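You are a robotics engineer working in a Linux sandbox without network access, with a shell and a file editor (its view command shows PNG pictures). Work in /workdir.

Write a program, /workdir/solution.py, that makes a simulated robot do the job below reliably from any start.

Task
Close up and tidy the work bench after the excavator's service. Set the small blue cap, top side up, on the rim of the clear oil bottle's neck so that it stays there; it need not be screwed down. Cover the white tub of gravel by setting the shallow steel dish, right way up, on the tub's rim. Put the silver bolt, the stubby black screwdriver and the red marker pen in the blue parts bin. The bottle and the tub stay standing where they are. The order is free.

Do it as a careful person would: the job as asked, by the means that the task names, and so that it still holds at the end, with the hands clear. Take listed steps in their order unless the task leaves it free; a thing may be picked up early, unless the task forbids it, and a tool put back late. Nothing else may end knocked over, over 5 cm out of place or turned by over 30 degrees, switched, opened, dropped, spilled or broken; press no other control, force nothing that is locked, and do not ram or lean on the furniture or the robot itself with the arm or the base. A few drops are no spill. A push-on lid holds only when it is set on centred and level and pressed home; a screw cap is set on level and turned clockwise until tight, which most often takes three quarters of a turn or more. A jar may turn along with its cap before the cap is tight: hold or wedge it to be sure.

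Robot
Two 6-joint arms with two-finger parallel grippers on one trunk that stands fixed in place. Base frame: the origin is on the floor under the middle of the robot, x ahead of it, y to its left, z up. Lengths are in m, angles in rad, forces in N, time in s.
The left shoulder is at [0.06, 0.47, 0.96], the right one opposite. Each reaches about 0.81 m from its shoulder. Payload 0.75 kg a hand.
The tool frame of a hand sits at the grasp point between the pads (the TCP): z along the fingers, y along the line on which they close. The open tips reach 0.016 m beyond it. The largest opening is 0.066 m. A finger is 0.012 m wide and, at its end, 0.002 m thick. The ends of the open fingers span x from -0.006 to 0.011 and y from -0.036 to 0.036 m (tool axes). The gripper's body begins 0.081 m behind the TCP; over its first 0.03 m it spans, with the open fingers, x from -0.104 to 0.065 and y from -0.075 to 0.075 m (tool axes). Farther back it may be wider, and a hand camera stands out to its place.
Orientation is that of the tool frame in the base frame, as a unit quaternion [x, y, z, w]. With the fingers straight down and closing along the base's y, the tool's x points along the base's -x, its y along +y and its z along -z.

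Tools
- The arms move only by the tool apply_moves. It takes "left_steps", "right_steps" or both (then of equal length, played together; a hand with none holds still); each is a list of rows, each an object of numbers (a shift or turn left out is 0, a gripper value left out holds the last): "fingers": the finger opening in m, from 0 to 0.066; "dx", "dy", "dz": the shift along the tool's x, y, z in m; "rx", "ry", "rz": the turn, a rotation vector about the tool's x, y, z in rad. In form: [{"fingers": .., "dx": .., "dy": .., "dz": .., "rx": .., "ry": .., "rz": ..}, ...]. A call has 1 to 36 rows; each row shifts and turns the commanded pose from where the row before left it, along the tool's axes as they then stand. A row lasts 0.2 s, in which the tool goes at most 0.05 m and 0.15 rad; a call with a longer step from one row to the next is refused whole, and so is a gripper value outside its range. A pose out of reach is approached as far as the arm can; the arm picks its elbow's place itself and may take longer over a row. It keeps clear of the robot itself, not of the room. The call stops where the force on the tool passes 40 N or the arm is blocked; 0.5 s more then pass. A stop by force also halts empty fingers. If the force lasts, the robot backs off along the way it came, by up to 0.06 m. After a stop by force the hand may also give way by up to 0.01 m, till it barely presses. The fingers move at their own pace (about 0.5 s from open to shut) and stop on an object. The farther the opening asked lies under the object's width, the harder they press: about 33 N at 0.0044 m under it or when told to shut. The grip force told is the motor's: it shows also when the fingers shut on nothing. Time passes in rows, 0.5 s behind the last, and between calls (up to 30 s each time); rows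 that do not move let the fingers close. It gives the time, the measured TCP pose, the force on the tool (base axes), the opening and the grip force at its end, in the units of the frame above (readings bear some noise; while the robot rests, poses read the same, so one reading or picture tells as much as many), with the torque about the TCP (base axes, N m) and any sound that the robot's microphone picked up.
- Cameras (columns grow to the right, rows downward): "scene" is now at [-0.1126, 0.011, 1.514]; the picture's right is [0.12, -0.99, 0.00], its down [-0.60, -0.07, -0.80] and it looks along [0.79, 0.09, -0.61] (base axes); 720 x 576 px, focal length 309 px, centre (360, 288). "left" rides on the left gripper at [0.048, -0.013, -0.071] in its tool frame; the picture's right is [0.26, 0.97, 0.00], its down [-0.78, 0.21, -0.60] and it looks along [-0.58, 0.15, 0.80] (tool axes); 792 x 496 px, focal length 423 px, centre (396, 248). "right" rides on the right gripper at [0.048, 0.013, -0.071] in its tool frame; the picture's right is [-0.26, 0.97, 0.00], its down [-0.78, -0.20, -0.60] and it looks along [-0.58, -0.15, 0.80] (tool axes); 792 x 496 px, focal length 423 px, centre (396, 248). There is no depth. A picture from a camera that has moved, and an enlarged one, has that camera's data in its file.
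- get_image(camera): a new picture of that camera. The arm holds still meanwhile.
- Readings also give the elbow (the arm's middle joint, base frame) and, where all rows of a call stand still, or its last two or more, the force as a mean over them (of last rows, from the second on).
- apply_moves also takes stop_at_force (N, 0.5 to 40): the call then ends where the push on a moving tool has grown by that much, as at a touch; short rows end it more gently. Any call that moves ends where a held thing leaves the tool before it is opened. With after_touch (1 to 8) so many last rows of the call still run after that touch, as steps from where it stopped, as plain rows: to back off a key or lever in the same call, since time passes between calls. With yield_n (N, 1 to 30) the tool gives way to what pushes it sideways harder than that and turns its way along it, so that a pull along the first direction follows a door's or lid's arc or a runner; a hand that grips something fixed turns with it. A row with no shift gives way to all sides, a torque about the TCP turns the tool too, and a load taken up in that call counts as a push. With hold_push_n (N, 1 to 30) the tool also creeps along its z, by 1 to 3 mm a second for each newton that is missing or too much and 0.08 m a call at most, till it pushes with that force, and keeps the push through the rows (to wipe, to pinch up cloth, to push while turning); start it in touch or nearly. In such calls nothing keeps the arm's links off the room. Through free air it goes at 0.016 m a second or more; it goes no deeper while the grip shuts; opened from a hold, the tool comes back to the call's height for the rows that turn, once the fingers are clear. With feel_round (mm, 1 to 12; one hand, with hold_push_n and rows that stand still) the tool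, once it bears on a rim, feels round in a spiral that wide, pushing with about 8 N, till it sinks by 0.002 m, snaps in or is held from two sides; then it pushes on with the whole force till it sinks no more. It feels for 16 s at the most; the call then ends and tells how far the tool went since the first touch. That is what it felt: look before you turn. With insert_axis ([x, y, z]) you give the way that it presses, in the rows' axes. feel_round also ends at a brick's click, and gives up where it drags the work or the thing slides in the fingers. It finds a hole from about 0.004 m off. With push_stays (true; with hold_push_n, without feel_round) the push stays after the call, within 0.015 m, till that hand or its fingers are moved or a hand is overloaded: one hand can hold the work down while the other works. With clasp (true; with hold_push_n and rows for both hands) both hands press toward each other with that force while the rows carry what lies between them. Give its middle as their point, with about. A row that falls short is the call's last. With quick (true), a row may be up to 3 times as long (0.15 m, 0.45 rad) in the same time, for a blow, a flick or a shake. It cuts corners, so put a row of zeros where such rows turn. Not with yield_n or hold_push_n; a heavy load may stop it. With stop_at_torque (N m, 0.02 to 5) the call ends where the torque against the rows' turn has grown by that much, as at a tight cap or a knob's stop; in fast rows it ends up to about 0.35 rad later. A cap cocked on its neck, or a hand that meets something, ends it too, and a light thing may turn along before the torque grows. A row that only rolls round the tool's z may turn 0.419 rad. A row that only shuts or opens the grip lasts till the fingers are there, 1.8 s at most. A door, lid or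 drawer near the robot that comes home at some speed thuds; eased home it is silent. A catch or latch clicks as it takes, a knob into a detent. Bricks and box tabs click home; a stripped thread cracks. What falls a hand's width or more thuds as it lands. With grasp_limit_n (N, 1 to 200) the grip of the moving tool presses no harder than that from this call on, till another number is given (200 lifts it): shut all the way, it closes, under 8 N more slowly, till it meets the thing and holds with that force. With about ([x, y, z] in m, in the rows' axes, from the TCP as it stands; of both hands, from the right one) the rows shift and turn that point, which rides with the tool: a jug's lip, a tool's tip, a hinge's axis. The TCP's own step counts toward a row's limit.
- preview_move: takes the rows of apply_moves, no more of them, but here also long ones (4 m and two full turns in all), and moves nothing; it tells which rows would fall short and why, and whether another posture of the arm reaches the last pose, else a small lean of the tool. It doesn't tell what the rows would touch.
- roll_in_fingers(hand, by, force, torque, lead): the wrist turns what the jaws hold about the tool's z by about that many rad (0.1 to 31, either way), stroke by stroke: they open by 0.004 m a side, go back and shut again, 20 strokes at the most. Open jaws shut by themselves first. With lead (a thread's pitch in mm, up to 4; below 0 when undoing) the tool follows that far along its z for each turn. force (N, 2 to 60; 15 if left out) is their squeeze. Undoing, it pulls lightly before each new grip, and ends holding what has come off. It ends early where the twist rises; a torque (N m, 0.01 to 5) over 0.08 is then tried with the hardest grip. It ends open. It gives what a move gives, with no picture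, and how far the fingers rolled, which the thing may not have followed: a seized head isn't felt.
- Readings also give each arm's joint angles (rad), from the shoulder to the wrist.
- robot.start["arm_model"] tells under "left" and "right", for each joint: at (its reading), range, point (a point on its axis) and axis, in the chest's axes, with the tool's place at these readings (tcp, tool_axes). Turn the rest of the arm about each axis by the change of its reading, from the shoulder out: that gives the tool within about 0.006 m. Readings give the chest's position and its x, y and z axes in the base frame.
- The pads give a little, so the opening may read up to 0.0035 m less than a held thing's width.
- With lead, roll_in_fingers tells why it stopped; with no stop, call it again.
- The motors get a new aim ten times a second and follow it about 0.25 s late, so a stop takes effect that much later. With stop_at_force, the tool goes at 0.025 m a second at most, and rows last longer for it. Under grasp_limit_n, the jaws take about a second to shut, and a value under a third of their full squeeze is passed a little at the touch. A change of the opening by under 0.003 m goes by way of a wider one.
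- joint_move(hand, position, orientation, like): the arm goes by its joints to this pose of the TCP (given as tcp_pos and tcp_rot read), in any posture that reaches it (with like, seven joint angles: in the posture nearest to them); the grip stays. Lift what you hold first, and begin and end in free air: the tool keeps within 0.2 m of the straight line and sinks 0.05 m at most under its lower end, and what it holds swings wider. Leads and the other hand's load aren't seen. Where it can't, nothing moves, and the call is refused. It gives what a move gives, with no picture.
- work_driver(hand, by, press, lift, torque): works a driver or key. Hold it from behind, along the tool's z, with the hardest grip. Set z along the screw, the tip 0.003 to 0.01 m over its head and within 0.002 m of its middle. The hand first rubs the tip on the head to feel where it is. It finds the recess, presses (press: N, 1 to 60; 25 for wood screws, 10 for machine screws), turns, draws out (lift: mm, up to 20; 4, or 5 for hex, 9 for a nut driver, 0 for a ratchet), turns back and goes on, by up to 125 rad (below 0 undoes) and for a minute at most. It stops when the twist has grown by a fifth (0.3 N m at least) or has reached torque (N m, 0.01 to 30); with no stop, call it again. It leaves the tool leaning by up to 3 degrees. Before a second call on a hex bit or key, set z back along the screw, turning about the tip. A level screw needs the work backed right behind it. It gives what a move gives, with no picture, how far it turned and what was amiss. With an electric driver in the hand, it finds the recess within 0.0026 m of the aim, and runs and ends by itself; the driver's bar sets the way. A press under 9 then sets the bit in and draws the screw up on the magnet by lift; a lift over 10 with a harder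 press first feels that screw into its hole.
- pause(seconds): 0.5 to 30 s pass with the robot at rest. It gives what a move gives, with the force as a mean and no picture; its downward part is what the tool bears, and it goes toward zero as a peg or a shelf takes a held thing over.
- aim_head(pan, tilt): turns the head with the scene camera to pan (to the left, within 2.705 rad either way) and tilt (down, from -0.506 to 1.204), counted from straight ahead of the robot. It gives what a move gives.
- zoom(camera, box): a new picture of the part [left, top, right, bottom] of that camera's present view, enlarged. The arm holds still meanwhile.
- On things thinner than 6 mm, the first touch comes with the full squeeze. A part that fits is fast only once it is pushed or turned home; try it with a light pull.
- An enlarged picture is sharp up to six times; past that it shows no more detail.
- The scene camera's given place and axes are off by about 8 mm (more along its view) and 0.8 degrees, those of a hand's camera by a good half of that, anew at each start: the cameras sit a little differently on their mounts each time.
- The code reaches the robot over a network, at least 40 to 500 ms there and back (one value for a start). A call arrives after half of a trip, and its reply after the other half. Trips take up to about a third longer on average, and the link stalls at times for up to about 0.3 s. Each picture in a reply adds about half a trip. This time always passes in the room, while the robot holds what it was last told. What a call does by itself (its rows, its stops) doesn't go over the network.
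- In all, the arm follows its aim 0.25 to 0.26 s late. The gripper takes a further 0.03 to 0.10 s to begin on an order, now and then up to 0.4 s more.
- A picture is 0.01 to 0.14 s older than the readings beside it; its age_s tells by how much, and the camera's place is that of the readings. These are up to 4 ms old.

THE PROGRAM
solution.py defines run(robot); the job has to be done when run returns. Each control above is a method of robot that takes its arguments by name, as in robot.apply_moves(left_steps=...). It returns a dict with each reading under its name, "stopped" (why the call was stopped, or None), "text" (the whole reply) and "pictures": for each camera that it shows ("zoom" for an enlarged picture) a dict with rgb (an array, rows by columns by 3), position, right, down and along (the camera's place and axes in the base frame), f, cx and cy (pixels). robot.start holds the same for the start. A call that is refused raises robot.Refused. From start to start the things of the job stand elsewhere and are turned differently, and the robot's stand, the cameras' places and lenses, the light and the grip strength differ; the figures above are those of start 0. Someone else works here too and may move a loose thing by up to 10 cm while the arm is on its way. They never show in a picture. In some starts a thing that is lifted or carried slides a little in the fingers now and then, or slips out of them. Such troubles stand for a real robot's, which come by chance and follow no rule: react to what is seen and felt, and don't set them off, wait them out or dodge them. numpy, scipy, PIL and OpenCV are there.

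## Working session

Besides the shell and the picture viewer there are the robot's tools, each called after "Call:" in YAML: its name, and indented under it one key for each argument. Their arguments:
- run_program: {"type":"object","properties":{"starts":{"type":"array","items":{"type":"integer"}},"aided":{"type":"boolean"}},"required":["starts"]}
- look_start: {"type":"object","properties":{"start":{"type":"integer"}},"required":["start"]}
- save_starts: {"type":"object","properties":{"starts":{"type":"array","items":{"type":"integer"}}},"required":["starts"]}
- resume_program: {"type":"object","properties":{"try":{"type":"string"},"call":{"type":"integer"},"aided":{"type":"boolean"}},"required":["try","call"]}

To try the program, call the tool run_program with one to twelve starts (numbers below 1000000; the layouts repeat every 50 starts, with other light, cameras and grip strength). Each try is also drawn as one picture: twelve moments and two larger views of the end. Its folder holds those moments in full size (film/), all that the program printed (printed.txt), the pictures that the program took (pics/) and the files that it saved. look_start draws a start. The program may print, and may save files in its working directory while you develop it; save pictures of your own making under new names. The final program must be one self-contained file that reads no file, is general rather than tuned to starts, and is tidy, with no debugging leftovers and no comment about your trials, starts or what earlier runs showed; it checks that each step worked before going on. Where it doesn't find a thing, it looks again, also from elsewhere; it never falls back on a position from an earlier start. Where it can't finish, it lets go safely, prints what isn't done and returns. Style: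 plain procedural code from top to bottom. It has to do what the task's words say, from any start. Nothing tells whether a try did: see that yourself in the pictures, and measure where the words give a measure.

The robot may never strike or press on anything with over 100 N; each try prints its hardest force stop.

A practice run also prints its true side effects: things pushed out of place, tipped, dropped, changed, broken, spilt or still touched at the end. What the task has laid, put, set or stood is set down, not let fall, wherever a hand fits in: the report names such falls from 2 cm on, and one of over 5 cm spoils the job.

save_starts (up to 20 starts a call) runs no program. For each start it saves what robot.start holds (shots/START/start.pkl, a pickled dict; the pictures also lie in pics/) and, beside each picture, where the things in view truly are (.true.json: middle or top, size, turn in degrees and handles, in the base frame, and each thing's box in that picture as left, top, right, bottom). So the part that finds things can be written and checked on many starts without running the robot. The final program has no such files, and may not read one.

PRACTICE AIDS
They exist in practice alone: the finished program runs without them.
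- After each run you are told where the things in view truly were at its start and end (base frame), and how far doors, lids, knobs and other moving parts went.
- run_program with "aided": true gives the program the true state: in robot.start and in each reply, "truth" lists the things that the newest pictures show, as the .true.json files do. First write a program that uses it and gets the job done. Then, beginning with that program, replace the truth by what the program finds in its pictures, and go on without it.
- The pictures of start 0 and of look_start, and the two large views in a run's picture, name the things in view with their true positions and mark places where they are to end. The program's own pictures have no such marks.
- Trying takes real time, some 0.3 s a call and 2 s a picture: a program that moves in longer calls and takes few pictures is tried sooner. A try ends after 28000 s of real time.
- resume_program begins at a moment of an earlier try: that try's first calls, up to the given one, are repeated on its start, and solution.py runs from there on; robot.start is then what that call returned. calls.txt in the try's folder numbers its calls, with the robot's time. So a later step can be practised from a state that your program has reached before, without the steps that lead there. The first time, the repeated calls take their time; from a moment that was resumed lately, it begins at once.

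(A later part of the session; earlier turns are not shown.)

```bash
cd /workdir && ls && wc -l parts/*.py solution.py && cat dev/build.sh && ls runs | tail -20 && df -h /workdir | tail -1
```

```text
__pycache__
dev
parts
pics
runs
shots
solution.py
start0
view
    19 parts/p0_head.py
   314 parts/p1_arm.py
   253 parts/p2_cam.py
    93 parts/p3_shape.py
   239 parts/p4_find.py
   148 parts/p4_track.py
   369 parts/p5_plan.py
   358 parts/p6_job.py
  1793 solution.py
  3586 total
#!/bin/bash
# usage: build.sh [dev files appended]
cd /workdir; cat parts/p*.py "$@" > solution.py; python3 -m py_compile solution.py && wc -l solution.py
024_start101
024_start103
024_start104
024_start105
024_start106
024_start107
024_start108
024_start109
024_start110
024_start111
024_start112
025_start107
026_start0
026_start1
026_start3
026_start5
026_start7
026_start9
027_start113
027_start114
/dev/vda        252G  4.3G   77G   6% /
```

```bash
cd /workdir && cat parts/p0_head.py parts/p1_arm.py
```

```text
"""Close up and tidy the work bench: cap on the bottle, dish on the tub, small parts in the bin."""
import itertools
from types import SimpleNamespace

import cv2
import numpy as np
from scipy.ndimage import gaussian_filter1d
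from scipy.optimize import least_squares, minimize
from scipy.spatial.transform import Rotation

HANDS = ("left", "right")
BENCH_Z = 0.9
UP = np.array([0.0, 0.0, 1.0])


class Trouble(Exception):
    """A step that did not work and has to be tried anew."""


# ---------------------------------------------------------------- geometry

def turn(axis, angle):
    """Rotation matrices about the x, y or z axis (0, 1 or 2)."""
    c, s = np.cos(angle), np.sin(angle)
    i, j = (axis + 1) % 3, (axis + 2) % 3
    m = np.zeros(np.shape(c) + (3, 3))
    m[..., axis, axis] = 1
    m[..., i, i], m[..., i, j], m[..., j, i], m[..., j, j] = c, -s, s, c
    return m


def rotation(vector):
    return Rotation.from_rotvec(vector).as_matrix()


def rotation_vector(matrix):
    return Rotation.from_matrix(matrix).as_rotvec()


def frame(position, axes):
    """Poses as 4 x 4 matrices."""
    position, axes = np.asarray(position, float), np.asarray(axes, float)
    pose = np.zeros(np.broadcast_shapes(position.shape[:-1], axes.shape[:-2]) + (4, 4))
    pose[..., :3, :3], pose[..., :3, 3], pose[..., 3, 3] = axes, position, 1
    return pose


def shifted(pose, offset):
    return frame(pose[..., :3, 3] + offset, pose[..., :3, :3])


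def carry(pose, points):
    """Points given in a pose's axes, in the base frame."""
    return points @ np.swapaxes(pose[..., :3, :3], -1, -2) + pose[..., None, :3, 3]


def length(vectors):
    return np.linalg.norm(vectors, axis=-1)


def unit(vectors):
    return vectors / np.maximum(length(vectors), 1e-9)[..., None]


def excess(value):
    return np.maximum(value, 0)


def heading(angle):
    return np.stack([np.cos(angle), np.sin(angle), np.zeros(np.shape(angle))], -1)


def grid(*values):
    """All combinations of the values, one flat array for each argument."""
    return [a.ravel() for a in np.meshgrid(*values, indexing="ij")]


def block(xs, ys, zs):
    """Points that fill a box; each argument is from, to and count."""
    return np.stack(grid(*(np.linspace(*span) for span in (xs, ys, zs))), -1)


# ---------------------------------------------------------------- the arms

SHOULDER = {"left": np.array([0.06, 0.47, 0.96]), "right": np.array([0.06, -0.47, 0.96])}
UPPER_ARM, FOREARM, WRIST = np.array([0.06, 0.0, 0.3]), 0.3, 0.2
JOINT_LOW = np.array([-1.5, -1.2, 0.5, -1.9, 0.25, -2.95])
JOINT_HIGH = np.array([1.5, 1.12, 2.5, 1.9, 2.15, 2.95])
# With the elbow straighter than this, the joints' friction alone can read as enough force for a stop.
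STRETCHED = 1.0
OPEN, EMPTY, STILL = 0.066, 0.0012, {"dx": 0.0}


def link_frames(hand, q):
    """Poses of upper arm, forearm, wrist housing and tool."""
    q = np.asarray(q)
    upper = turn(2, q[..., 0]) @ turn(1, q[..., 1])
    elbow = SHOULDER[hand] + upper @ UPPER_ARM
    fore = upper @ turn(1, q[..., 2] - np.pi / 2)
    wrist = elbow + fore[..., 0] * FOREARM
    housing = fore @ turn(0, q[..., 3])
    tool = housing @ turn(1, q[..., 4]) @ turn(0, q[..., 5]) @ turn(1, np.pi / 2)
    return (frame(SHOULDER[hand], upper), frame(elbow, fore), frame(wrist, housing),
            frame(wrist + tool[..., 2] * WRIST, tool))


def tool_at(hand, q):
    return link_frames(hand, q)[3]


def solve_joints(hand, pose):
    """Joint angles for tool poses, elbow up."""
    axes = pose[..., :3, :3]
    wrist = pose[..., :3, 3] - axes[..., 2] * WRIST - SHOULDER[hand]
    upper, bend = length(UPPER_ARM), np.arctan2(UPPER_ARM[0], UPPER_ARM[2])
    cosine = (length(wrist) ** 2 - upper ** 2 - FOREARM ** 2) / (2 * upper * FOREARM)
    elbow = np.arccos(np.clip(cosine, -1, 1))
    rise = (np.arctan2(wrist[..., 2], length(wrist[..., :2]))
            + np.arctan2(FOREARM * np.sin(elbow), upper + FOREARM * np.cos(elbow)))
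    waist = np.arctan2(wrist[..., 1], wrist[..., 0])
    fore = turn(2, waist) @ turn(1, elbow - rise)
    m = np.swapaxes(fore, -1, -2) @ axes @ turn(1, -np.pi / 2)
    return np.stack([waist, np.pi / 2 - bend - rise, elbow + bend,
                     np.arctan2(m[..., 1, 0], -m[..., 2, 0]),
                     np.arccos(np.clip(m[..., 0, 0], -1, 1)),
                     np.arctan2(m[..., 0, 1], m[..., 0, 2])], -1)


def joints_for(hand, pose):
    """Joint angles for tool poses; NaN where the arm does not get there."""
    q = solve_joints(hand, pose)
    return np.where(((q > JOINT_LOW) & (q < JOINT_HIGH)).all(-1)[..., None], q, np.nan)


def bearing(hand, point):
    """Direction of a point as seen from the shoulder."""
    away = np.asarray(point)[..., :2] - SHOULDER[hand][:2]
    return np.arctan2(away[..., 1], away[..., 0])


def pointing(direction, lean, roll):
    """Tool axes: fingers down, leaning out toward a direction, rolled about themselves."""
    return turn(2, direction) @ turn(1, np.pi - lean) @ turn(2, roll)


def arm_errors(hand, calibration):
    """How an arm's foot is displaced, and how far its joints lie from their readings."""
    numbers = calibration[ARM_PART[hand]]
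    tilt = rotation(numbers[15:18])
    return frame(SHOULDER[hand] + numbers[12:15] - tilt @ SHOULDER[hand], tilt), numbers[:6]


def tool_for_reading(hand, reading, calibration):
    foot, offsets = arm_errors(hand, calibration)
    return foot @ tool_at(hand, reading + offsets)


def reading_for(S, hand, q):
    foot, offsets = arm_errors(hand, S.calibration)
    return solve_joints(hand, np.linalg.inv(foot) @ tool_at(hand, q)) - offsets


def read_joints(S, hand):
    axes = Rotation.from_quat(S.reply[hand + "_tcp_rot"]).as_matrix()
    return solve_joints(hand, frame(S.reply[hand + "_tcp_pos"], axes))


def true_tool(S, hand):
    return tool_for_reading(hand, read_joints(S, hand), S.calibration)


def true_joints(S, hand):
    """The posture in which a faultless arm would hold its tool as this one does."""
    return solve_joints(hand, true_tool(S, hand))


def finger_gap(S, hand):
    return S.reply[hand + "_finger_gap"]


def trailing(hand, q):
    """Reading minus aim of each joint after a move up and after a move down its scale."""
    reach = [(pose[:3, 3] - SHOULDER[hand]) @ heading(q[0]) for pose in link_frames(hand, q)]
    shoulder = max(np.dot(reach, [0, 0.047, 0.052, 0.026]), 0.009)
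    return (-np.array([0.003, 0.002, 0.010, 0.003, 0.003, 0.003]),
            np.array([0.003, shoulder, 0.008, 0.003, 0.007, 0.003]))


def tool_rows(hand, aims, pace):
    """Rows of apply_moves that take the tool through these joint angles."""
    aims = np.array(aims)
    poses = tool_at(hand, aims)
    steps = np.linalg.inv(poses[:-1]) @ poses[1:]
    effort = np.maximum(length(steps[:, :3, 3]) / 0.044, length(rotation_vector(steps[:, :3, :3])) / 0.13)
    effort = np.r_[0, np.cumsum(effort / pace + 1e-6)]
    marks = np.linspace(0, effort[-1], int(effort[-1]) + 2)
    poses = tool_at(hand, np.stack([np.interp(marks, effort, joint) for joint in aims.T], -1))
    steps = np.linalg.inv(poses[:-1]) @ poses[1:]
    rows = np.c_[steps[:, :3, 3], rotation_vector(steps[:, :3, :3])]
    return [dict(zip(("dx", "dy", "dz", "rx", "ry", "rz"), map(float, row))) for row in rows]


def play(S, hand, rows):
    """Play some rows; gives the reason if they were stopped."""
    for first in range(0, len(rows), 36):
        try:
            S.reply = S.robot.apply_moves(**{hand + "_steps": rows[first:first + 36]})
        except S.robot.Refused as refusal:
            raise Trouble(f"a move of the {hand} arm was refused: {refusal}") from refusal
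        if S.reply["stopped"]:
            S.lag[hand] = np.mean(trailing(hand, read_joints(S, hand)), 0)
            break
    return S.reply["stopped"]


def send(S, hand, rows):
    """Move an arm; tells whether it went all the way. Only a stretched arm may be stopped without a fault."""
    stopped = play(S, hand, rows)
    if stopped and ("force" not in stopped or read_joints(S, hand)[2] > STRETCHED):
        raise Trouble(f"the {hand} arm was {stopped}")
    return not stopped


def follow(S, hand, q, pace):
    """Move to true joint angles, aiming ahead by what each joint will trail."""
    here, q = read_joints(S, hand), reading_for(S, hand, q)
    lag = np.where(np.abs(q - here) < 0.002, S.lag[hand], np.where(q > here, *trailing(hand, q)))
    shares = np.linspace(0, 1, int(np.abs(q - here).max() / 0.05) + 2)[1:, None]
    aims = np.r_[[here - S.lag[hand]], here + shares * (q - here) - lag]
    if send(S, hand, tool_rows(hand, aims, pace) + [STILL]):
        here = read_joints(S, hand)
        S.lag[hand] = np.clip(here - aims[-1], *trailing(hand, here))


def nudge(S, hand, change):
    """Change the joints' aims a little, as they stand."""
    aim = read_joints(S, hand) - S.lag[hand]
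    if send(S, hand, tool_rows(hand, [aim, aim + change], 0.1) + [STILL]):
        S.lag[hand] = read_joints(S, hand) - aim - change


def miss(S, hand, q):
    """Distance of the fingertips and the gripper's body from where these joints put them."""
    points = np.array([[0, 0, 0.01], [0.03, 0, 0], [0, 0.03, -0.03]])
    return length(carry(true_tool(S, hand), points) - carry(tool_at(hand, q), points)).max()


def raised(q, angle):
    """Postures with the shoulder lifted."""
    return q - np.multiply.outer(angle, [0, 1, 0, 0, 0, 0])


def at_height(hand, q, height):
    """Postures whose shoulder is turned till the tool stands at a height."""
    for _ in range(3):
        tool = tool_at(hand, q)[..., :3, 3]
        q = raised(q, (height - tool[..., 2]) / length(tool[..., :2] - SHOULDER[hand][:2]))
    return q


def move_to(S, hand, q, pace, tolerance=0.02):
    """Go to a posture and make sure that the arm has got there."""
    for allowed in (0.004, tolerance, tolerance + 0.008, tolerance + 0.008):
        if miss(S, hand, q) > allowed:
            follow(S, hand, q, pace)
    if miss(S, hand, q) > tolerance + 0.008:
        raise Trouble(f"something holds the {hand} arm up")


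def take_aim(S, hand, target, point, tolerance):
    """Turn the light wrist till lowering the shoulder alone will bring a point of the tool to its place."""
    def error(q):
        lowered = tool_at(hand, at_height(hand, q, target[2, 3]))
        return (carry(lowered, point[None]) - carry(target, point[None]))[..., 0, :2]

    for _ in range(5):
        q = true_joints(S, hand)
        if length(error(q)) < tolerance:
            break
        slopes = (error(q + 0.001 * np.eye(6)[3:5]) - error(q)) / 0.001
        q[3:5] -= np.linalg.solve(slopes @ slopes.T + 0.03 ** 2 * np.eye(2), slopes @ error(q))
        follow(S, hand, q, pace=0.5)


def lower(S, hand, height, press):
    """Lower the tool by the shoulder alone, to a height or till it bears on something; gives how far it stays above."""
    # A shoulder that last moved up does not follow till its aim has come through the slack of its friction.
    if S.lag[hand][1] > 0.025:
        nudge(S, hand, -raised(np.zeros(6), S.lag[hand][1] - 0.018))
    tool = true_tool(S, hand)[:3, 3]
    slack = excess(S.lag[hand][1] + 0.005) * length((tool - SHOULDER[hand])[:2])
    above, lost = tool[2] - height, -slack
    while above > 0.0007 and lost < press:
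        q, step = true_joints(S, hand), np.clip(0.5 * above, 0.002, 0.006)
        nudge(S, hand, at_height(hand, q, height + above - step) - q)
        before, above = above, true_tool(S, hand)[2, 3] - height
        lost = max(lost + step - (before - above), -slack if height + above > tool[2] - 0.003 else 0)
    return above


def descend(S, hand, target, height, point):
    """Line up over a pose of the tool, and come down toward it by the shoulder alone."""
    move_to(S, hand, at_height(hand, solve_joints(hand, target), true_tool(S, hand)[2, 3]), 0.4, 0.01)
    take_aim(S, hand, target, point, 0.002)
    move_to(S, hand, at_height(hand, true_joints(S, hand), target[2, 3] + height), 0.4, 0.012)


def hover(S, hand, target, point):
    """Come to rest just above a pose of the tool, on the way down to it."""
    descend(S, hand, target, 0.02, point)
    lower(S, hand, target[2, 3] + 0.008, 0.012)
    take_aim(S, hand, target, point, 0.0012)


def lifted(hand, q, height):
    """A posture with the tool higher: straight up, or by the shoulder where that would stretch the arm."""
    pose = shifted(tool_at(hand, q), height * UP)
    straight = joints_for(hand, pose)
    return straight if straight[2] > STRETCHED else at_height(hand, q, pose[2, 3])


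def lift(S, hand, height):
    move_to(S, hand, lifted(hand, true_joints(S, hand), height), 0.4, 0.015)


def set_fingers(S, hand, opening):
    """Open or shut the fingers; a stop halts them, and then the order is given again."""
    for _ in range(6):
        if abs(finger_gap(S, hand) - opening) < 0.002 or not play(S, hand, [{"fingers": float(opening)}, STILL, STILL]):
            return
    raise Trouble(f"the {hand} fingers do not move")
```

```bash
cd /workdir && cat parts/p2_cam.py parts/p3_shape.py
```

```text
# ---------------------------------------------------------------- cameras and their calibration

MOUNT = {"left": frame([0.048, -0.0127, -0.071], rotation([-0.5436, -0.4189, 1.2644])),
         "right": frame([0.048, 0.0127, -0.071], rotation([-0.4482, -0.5828, 1.7590]))}
# The calibration holds shift and turn of the scene camera, then for each arm the offsets
# of its joints, shift and turn of its camera, and shift and turn of its foot.
ARM_PART = {"left": slice(6, 24), "right": slice(24, 42)}
CALIBRATION_SPREAD = np.array([0.008] * 3 + [0.014] * 3 + 2 * (
    [0.01, 0.01, 0.015, 0.04, 0.04, 0.05] + [0.004] * 3 + [0.007] * 3 + [0.004, 0.003, 0.002, 0.006, 0.006, 0.001]))
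FINGER_CORNER = np.array([0.0083, 0.001, 0.016])
FINGER = np.array([[-0.0025, 0, 0.016], [0.0085, 0, 0.016], [-0.0025, 0.0012, 0.016], [0.0085, 0.0012, 0.016],
                   [-0.021, 0.005, -0.06], [0.025, 0.006, -0.06], [-0.021, 0.032, -0.06], [0.025, 0.032, -0.06]])
KNUCKLE = np.array([[x, y, z] for y in (0.006, 0.028)
                    for x, z in ((0, -0.037), (0.02, -0.037), (0.026, -0.044), (0.029, -0.052), (0.029, -0.06))])
CELL = 0.001
MAP_CORNER, MAP_SHAPE = np.array([0.95, 0.85]), (780, 1700)


def camera_of(picture):
    axes = np.stack([picture["right"], picture["down"], picture["along"]], 1)
    return SimpleNamespace(pose=frame(picture["position"], Rotation.from_matrix(axes).as_matrix()),
                           f=picture["f"], centre=np.array([picture["cx"], picture["cy"]]) - 0.5)


def project(camera, points):
    local = (points - camera.pose[:3, 3]) @ camera.pose[:3, :3]
    return camera.centre + camera.f * local[..., :2] / np.maximum(local[..., 2:], 0.005)


def on_level(camera, pixels, height=BENCH_Z):
    """Where the rays of these pixels meet a level plane."""
    rays = (np.asarray(pixels) - camera.centre) / camera.f @ camera.pose[:3, :2].T + camera.pose[:3, 2]
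    return camera.pose[:3, 3] + rays * (height - camera.pose[2, 3]) / np.minimum(rays[..., 2:], -1e-3)


def mount_of(hand, calibration):
    numbers = calibration[ARM_PART[hand]]
    return frame(MOUNT[hand][:3, 3] + numbers[6:9], rotation(numbers[9:12]) @ MOUNT[hand][:3, :3])


def true_camera(S, shot, calibration=None):
    """The camera of a shot, corrected by the calibration."""
    calibration = S.calibration if calibration is None else calibration
    pose = shot.given.pose
    if shot.hand is None:
        pose = frame(pose[:3, 3] + calibration[:3], rotation(calibration[3:6]) @ pose[:3, :3])
    else:
        pose = tool_for_reading(shot.hand, shot.q, calibration) @ shot.rest @ mount_of(shot.hand, calibration)
    return SimpleNamespace(pose=pose, f=shot.given.f, centre=shot.given.centre)


def scene_shot(S, lefts=(0, 180, 360, 540), tops=(144, 288)):
    """Enlarged scene pictures, by default of the whole bench, joined into one."""
    rows = [[S.robot.zoom(camera="scene", box=[left, top, left + 180, top + 144])["pictures"]["zoom"]
             for left in lefts] for top in tops]
    rgb = np.vstack([np.hstack([picture["rgb"] for picture in row]) for row in rows])
    return SimpleNamespace(hand=None, given=camera_of(rows[0][0]), rgb=rgb, seen=np.ones(rgb.shape[:2], bool))


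def hand_shot(S, hand):
    picture = S.robot.get_image(camera=hand)["pictures"][hand]
    given, q = camera_of(picture), read_joints(S, hand)
    rest = np.linalg.inv(tool_at(hand, q)) @ given.pose @ np.linalg.inv(MOUNT[hand])
    return SimpleNamespace(hand=hand, given=given, rgb=picture["rgb"], seen=~finger_mask(S, hand), q=q, rest=rest,
                           gap=finger_gap(S, hand))


def tool_camera(S, hand, calibration=None):
    """A hand's camera in the axes of its own tool."""
    camera = camera_of(S.robot.start["pictures"][hand])
    camera.pose = mount_of(hand, S.calibration if calibration is None else calibration)
    return camera


def finger_points(points, side, gap):
    return (points + np.multiply.outer(gap, [0, 0.5, 0])) * [1, side, 1]


def outline_mask(camera, points, shape, margin=0):
    """The pixels that a convex body covers."""
    hull = cv2.convexHull(np.clip(project(camera, points), -2e4, 2e4).astype(np.float32))
    mask = cv2.fillConvexPoly(np.zeros(shape, np.uint8), np.round(hull).astype(np.int32), 1)
    if margin:
        cv2.polylines(mask, [np.round(hull).astype(np.int32)], True, 1, 2 * margin)
    return mask > 0


def finger_mask(S, hand):
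    camera, shape = tool_camera(S, hand), S.robot.start["pictures"][hand]["rgb"].shape[:2]
    return np.any([outline_mask(camera, finger_points(part, side, finger_gap(S, hand)), shape, 4)
                   for side in (-1, 1) for part in (FINGER, KNUCKLE)], 0)


def fingertip_pixels(S, shots):
    """The outer corners of the open fingertips: what stays dark in all the shots."""
    camera, gap = tool_camera(S, shots[0].hand), shots[0].gap
    light = blur(np.max([shot.rgb.max(2) for shot in shots], 0), 0.7)
    found = []
    for side in (-1, 1):
        tip, beyond = project(camera, finger_points(FINGER_CORNER + [[0, 0, 0], [0.002, -0.0005, 0.002]], side, gap))
        rows, columns = np.mgrid[:light.shape[0], :light.shape[1]]
        near = np.hypot(columns - tip[0], rows - tip[1]) < 90
        dark = morph(light < np.percentile(light[near], [5, 80]).mean(), cv2.MORPH_OPEN, 3)
        labels = cv2.connectedComponents(dark.astype(np.uint8))[1]
        finger = near & dark & (labels == np.bincount(labels[near & dark]).argmax())
        pixels = np.c_[columns[finger], rows[finger]]
        ahead = pixels @ unit(beyond - tip)
        found.append(pixels[ahead > ahead.max() - 1].mean(0))
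    return SimpleNamespace(shot=shots[0], pixels=np.array(found))


def cell_points(view, cells):
    """Bench points of a top view's cells (column, row)."""
    cells = np.asarray(cells, float)
    return np.concatenate([view.corner - cells[..., ::-1] * CELL, np.full(cells.shape[:-1] + (1,), BENCH_Z)], -1)


def top_view(S, shot):
    """A shot redrawn on the bench's plane, with far things at the top."""
    camera = true_camera(S, shot)
    rows, columns = np.nonzero(shot.seen[::8, ::8])
    points = on_level(camera, 8 * np.c_[columns, rows])[:, :2]
    reach = 2.2 * (camera.pose[2, 3] - BENCH_Z)
    points = np.clip(points, camera.pose[:2, 3] - reach, camera.pose[:2, 3] + reach)
    cells = np.clip((MAP_CORNER - points) / CELL, 0, MAP_SHAPE).astype(int)
    first = np.minimum(cells.min(0), np.array(MAP_SHAPE) - 16)
    size = np.maximum(cells.max(0) - first, 16)
    view = SimpleNamespace(shot=shot, camera=camera, first=first, corner=MAP_CORNER - first * CELL)
    points = cell_points(view, np.stack(np.meshgrid(np.arange(size[1]), np.arange(size[0])), -1))
    pixels = project(camera, points).astype(np.float32)
    view.rgb = cv2.remap(shot.rgb, pixels, None, cv2.INTER_LINEAR).astype(np.float32)
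    view.seen = cv2.remap(shot.seen.astype(np.uint8) * 255, pixels, None, cv2.INTER_LINEAR) == 255
    view.seen &= length(points[..., :2] - camera.pose[:2, 3]) < reach
    return view


def blur(image, sigma):
    return cv2.GaussianBlur(image.astype(np.float32), (0, 0), sigma)


def masked_blur(image, mask, sigma):
    return blur(image * mask, sigma) / np.maximum(blur(mask, sigma), 1e-3)


def morph(mask, operation, size):
    kernel = cv2.getStructuringElement(cv2.MORPH_ELLIPSE, (size, size))
    return cv2.morphologyEx(mask.astype(np.uint8), operation, kernel) > 0


def tones(rgb):
    """Brightness, blue against red and green against both, on a log scale."""
    red, green, blue = np.moveaxis(np.log(rgb + 4.0), -1, 0)
    return np.stack([(red + green + blue) / 3, blue - red, green - (red + blue) / 2], -1)


def bench_grain(view):
    """The mottling of the bare bench top in a view, and where the bench is bare."""
    tone = tones(blur(view.rgb, 1.0))
    light = blur(tone[..., 0], 1.5)
    smooth = view.seen & (np.hypot(*np.gradient(light)) < 0.02)
    greyish = smooth & (light > np.log(55)) & (np.abs(tone[..., 1] - 0.17) < 0.28)
    if greyish.sum() < 2000:
        return np.zeros_like(light), np.zeros_like(smooth)
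    bare = smooth & (np.abs(tone - np.median(tone[greyish], 0)) < [0.4, 0.08, 0.04]).all(-1)
    bare = morph(morph(bare, cv2.MORPH_ERODE, 7), cv2.MORPH_OPEN, 15)
    grain = masked_blur(tone[..., 0], bare, 1.2) - masked_blur(tone[..., 0], bare, 5)
    grain = (grain - masked_blur(grain, bare, 5)) * bare
    return grain / np.sqrt(masked_blur(grain ** 2, bare, 12) + 0.002 ** 2), bare


def on_map(view, values):
    (top, left), (rows, columns) = view.first, values.shape
    whole = np.zeros(MAP_SHAPE, values.dtype)
    whole[top:top + rows, left:left + columns] = values
    return whole


def draw_map(S):
    """From the scene picture: the bench's mottling, which hand pictures are matched to, its extent and what is bare."""
    view = top_view(S, S.scene)
    grain, bare = (on_map(view, values) for values in bench_grain(view))
    labels = cv2.connectedComponents(bare.astype(np.uint8))[1]
    top = bare & (np.bincount(labels.ravel())[labels] > 4000)
    bench = cv2.fillConvexPoly(np.zeros(MAP_SHAPE, np.uint8), cv2.convexHull(cv2.findNonZero(top.astype(np.uint8))), 1)
    bench = morph(bench, cv2.MORPH_DILATE, 15)
    S.map = SimpleNamespace(grain=grain, bare=bare, bench=bench, corner=MAP_CORNER, camera=view.camera)


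def map_value(values, points):
    cells = np.clip((MAP_CORNER - points[..., :2]) / CELL, 0, np.subtract(MAP_SHAPE, 1)).astype(int)
    return values[cells[..., 0], cells[..., 1]]


def match_grain(S, view, reach):
    """Patches of bench that a hand's view shares with the map: cells in the map, here and there."""
    half, found = 22, []
    grain, bare = bench_grain(view)
    padded = np.pad(S.map.grain, reach)
    step = int(np.clip(np.sqrt(bare.sum() / 120), 10, 40))
    for row, column in zip(*grid(*(np.arange(half, size - half, step) for size in bare.shape))):
        window = np.s_[row - half:row + half + 1, column - half:column + half + 1]
        patch, weight = grain[window], bare[window].astype(np.float32)
        if weight.mean() < 0.65:
            continue
        top, left = view.first + (row - half, column - half)
        area = padded[top:top + 2 * (half + reach) + 1, left:left + 2 * (half + reach) + 1]
        energy = np.maximum(cv2.matchTemplate(area ** 2, weight, cv2.TM_CCORR), 0.4 * weight.sum())
        fit = cv2.matchTemplate(area, patch, cv2.TM_CCORR) / np.sqrt(energy * (patch ** 2).sum() + 1e-6)
        _, best, _, (i, j) = cv2.minMaxLoc(fit)
        if best > 0.4 and 0 < min(i, j) and max(i, j) < 2 * reach:
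            here = np.array([left, top]) + half
            slip = np.array([i + peak_offset(*fit[j, i - 1:i + 2]), j + peak_offset(*fit[j - 1:j + 2, i])]) - reach
            found.append((here, here + slip))
    return np.array(found).reshape(-1, 2, 2)


def peak_offset(before, peak, after):
    return (before - after) / np.minimum(2 * (before + after - 2 * peak), -1e-9)


def tie_to_map(S, shot, reach):
    """Pixels of a hand's shot and of the scene picture that show the same spots of the bench."""
    view = top_view(S, shot)
    pairs = match_grain(S, view, reach)
    if len(pairs) < 8:
        return None
    here, there = pairs[:, 0].astype(np.float32), pairs[:, 1].astype(np.float32)
    _, agree = cv2.estimateAffine2D(here, there, ransacReprojThreshold=1.0 + reach / 20, maxIters=3000)
    keep = np.flatnonzero(agree) if agree is not None else []
    if len(keep) < max(8, 0.25 * len(pairs)):
        return None
    keep = keep[np.linspace(0, len(keep) - 1, min(len(keep), 40)).astype(int)]
    return SimpleNamespace(shot=shot, pixels=project(view.camera, cell_points(S.map, here[keep])),
                           scene_pixels=project(S.map.camera, cell_points(S.map, there[keep])))


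def calibration_misfit(calibration, S):
    scene = true_camera(S, S.scene, calibration)
    misfit = [calibration / CALIBRATION_SPREAD]
    for tie in S.ties:
        seen = on_level(true_camera(S, tie.shot, calibration), tie.pixels)
        misfit.append((seen - on_level(scene, tie.scene_pixels))[:, :2].ravel() / 0.002)
    for tips in S.fingertips:
        corners = np.array([finger_points(FINGER_CORNER, side, tips.shot.gap) for side in (-1, 1)])
        misfit.append((project(tool_camera(S, tips.shot.hand, calibration), corners) - tips.pixels).ravel())
    return np.concatenate(misfit)


def refit_calibration(S):
    S.calibration = least_squares(calibration_misfit, S.calibration, args=(S,), loss="soft_l1",
                                  x_scale=CALIBRATION_SPREAD, max_nfev=6).x


# ---------------------------------------------------------------- the things and their shapes
# A thing's pose has its origin under its middle, z up and x along its length.

GOALS = {"marker": "bin", "screwdriver": "bin", "bolt": "bin", "dish": "tub", "cap": "bottle"}
RODS = ("marker", "screwdriver", "bolt")
AXIS_HEIGHT = {"marker": 0.009, "screwdriver": 0.0165, "bolt": 0.0065}
# Turned shapes as rings: place along the axis and radius.
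RINGS = {
    "cap": [(0, 0.017), (0.016, 0.017)],
    "bottle": [(0, 0.034), (0.125, 0.034), (0.165, 0.018), (0.188, 0.015)],
    "neck": [(-0.017, 0.017), (0, 0.015)],
    "dish": [(0, 0.06), (0.02, 0.067), (0.042, 0.075)],
    "tub": [(0, 0.05), (0.085, 0.058)],
    "marker": [(x, 0.009) for x in np.linspace(-0.0675, 0.0675, 8)],
    "screwdriver": [(-0.0475, 0.012), (-0.035, 0.0165), (-0.015, 0.0165), (0.005, 0.013),
                    (0.025, 0.003), (0.0475, 0.003)],
    "bolt": [(-0.029, 0.009), (-0.022, 0.009), (-0.005, 0.005), (0.012, 0.005), (0.029, 0.005)]}
BIN_HALF, BIN_INSIDE, BIN_HEIGHT, BIN_LIP = np.array([0.1175, 0.075]), np.array([0.106, 0.069]), 0.125, 0.068
# How high a thing's foot rests in each goal, and by how much the dish and the cap sink past their rims.
SEAT_Z = {"bench": BENCH_Z, "bin": BENCH_Z + 0.004, "tub": BENCH_Z + 0.075, "bottle": BENCH_Z + 0.179}
SINK = 0.009
# What the arms keep clear of, as prisms: x, y, half length, half width, rounding and height.
PRISMS = {
    "cap": [(0, 0, 0, 0, 0.017, 0.016)],
    "bottle": [(0, 0, 0, 0, 0.04, 0.15), (0, 0, 0, 0, 0.026, 0.19)],
    "dish": [(0, 0, 0, 0, 0.075, 0.042)],
    "tub": [(0, 0, 0, 0, 0.06, 0.086)],
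    "marker": [(0, 0, 0.059, 0, 0.009, 0.018)],
    "screwdriver": [(-0.021, 0, 0.01, 0, 0.0165, 0.033), (0.025, 0, 0.02, 0, 0.003, 0.02)],
    "bolt": [(0, 0, 0.021, 0, 0.008, 0.016)],
    "bin": [(0, 0.073, 0.1175, 0.002, 0, BIN_HEIGHT), (0, -0.073, 0.1175, 0.002, 0, BIN_HEIGHT),
            (-0.112, 0, 0.0055, 0.075, 0, BIN_HEIGHT), (0.113, 0, 0.0045, 0.075, 0, BIN_LIP)]}


def standing(x, y, yaw=0.0, z=BENCH_Z):
    x, y, yaw, z = np.broadcast_arrays(x, y, yaw, z)
    return frame(np.stack([x, y, z], -1), turn(2, yaw))


def yaw_of(pose):
    return np.arctan2(pose[1, 0], pose[0, 0])


def ring(name, count, place, radius, squareness=0.0, rise=0.0):
    """Points on a circle round a thing's axis."""
    angles = np.linspace(0, 2 * np.pi, count, endpoint=False)
    points = heading(angles) * radius * (1 + squareness * np.sin(2 * angles[:, None]) ** 2) + [0, 0, place]
    return points[:, [2, 0, 1]] + [0, 0, AXIS_HEIGHT[name] + rise] if name in RODS else points


def surface_points(name):
    if name == "bin":
        return np.stack(grid(BIN_HALF[0] * np.array([-1, 1]), BIN_HALF[1] * np.array([-1, 1]), [0, BIN_HEIGHT]), -1)
    return np.concatenate([ring(name, 8 if name in RODS else 24, *size) for size in RINGS[name]])


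def beside(prism, pose, points):
    """Level distance of points from the side of a thing's prism."""
    local = (points - pose[:2, 3]) @ turn(2, yaw_of(pose))[:2, :2]
    return length(excess(np.abs(local - prism[:2]) - prism[2:4])) - prism[4]


def random_tries(low, high, count):
    return np.random.default_rng(0).uniform(low, high, (count, len(low)))


def batched(cost, tries):
    """The costs of many tries, a few at a time to spare memory; infinite for those that are impossible."""
    costs = [cost(batch) for batch in np.array_split(tries, len(tries) // 400 + 1) if len(batch)]
    return np.nan_to_num(np.concatenate([[], *costs]), nan=np.inf, posinf=np.inf)


def search(cost, tries, low, high, chains=64, rounds=5, stride=0.12):
    """The cheapest numbers in a box: the best of some tries, bettered by ever finer random steps."""
    random, span, brood = np.random.default_rng(0), np.subtract(high, low), 6
    if len(tries) == 0:
        return np.array(low, float), np.inf
    costs = batched(cost, tries)
    while chains > 1:
        best = np.argsort(costs)[:chains]
        tries, costs = tries[best], costs[best]
        for _ in range(rounds):
            shape = (len(tries), brood, len(span))
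            steps = random.normal(size=shape) * (random.random(shape) < 0.6) * random.uniform(0.1, 1, shape[:2] + (1,))
            fresh = np.clip(tries[:, None] + steps * stride * span, low, high)
            fresh_costs = batched(cost, fresh.reshape(-1, len(span))).reshape(shape[:2])
            pick = np.arange(len(tries)), fresh_costs.argmin(1)
            better = fresh_costs[pick] < costs
            tries[better], costs[better] = fresh[pick][better], fresh_costs[pick][better]
        chains, brood, stride = chains // 2, 2 * brood, 0.65 * stride
    return tries[costs.argmin()], costs.min()
```

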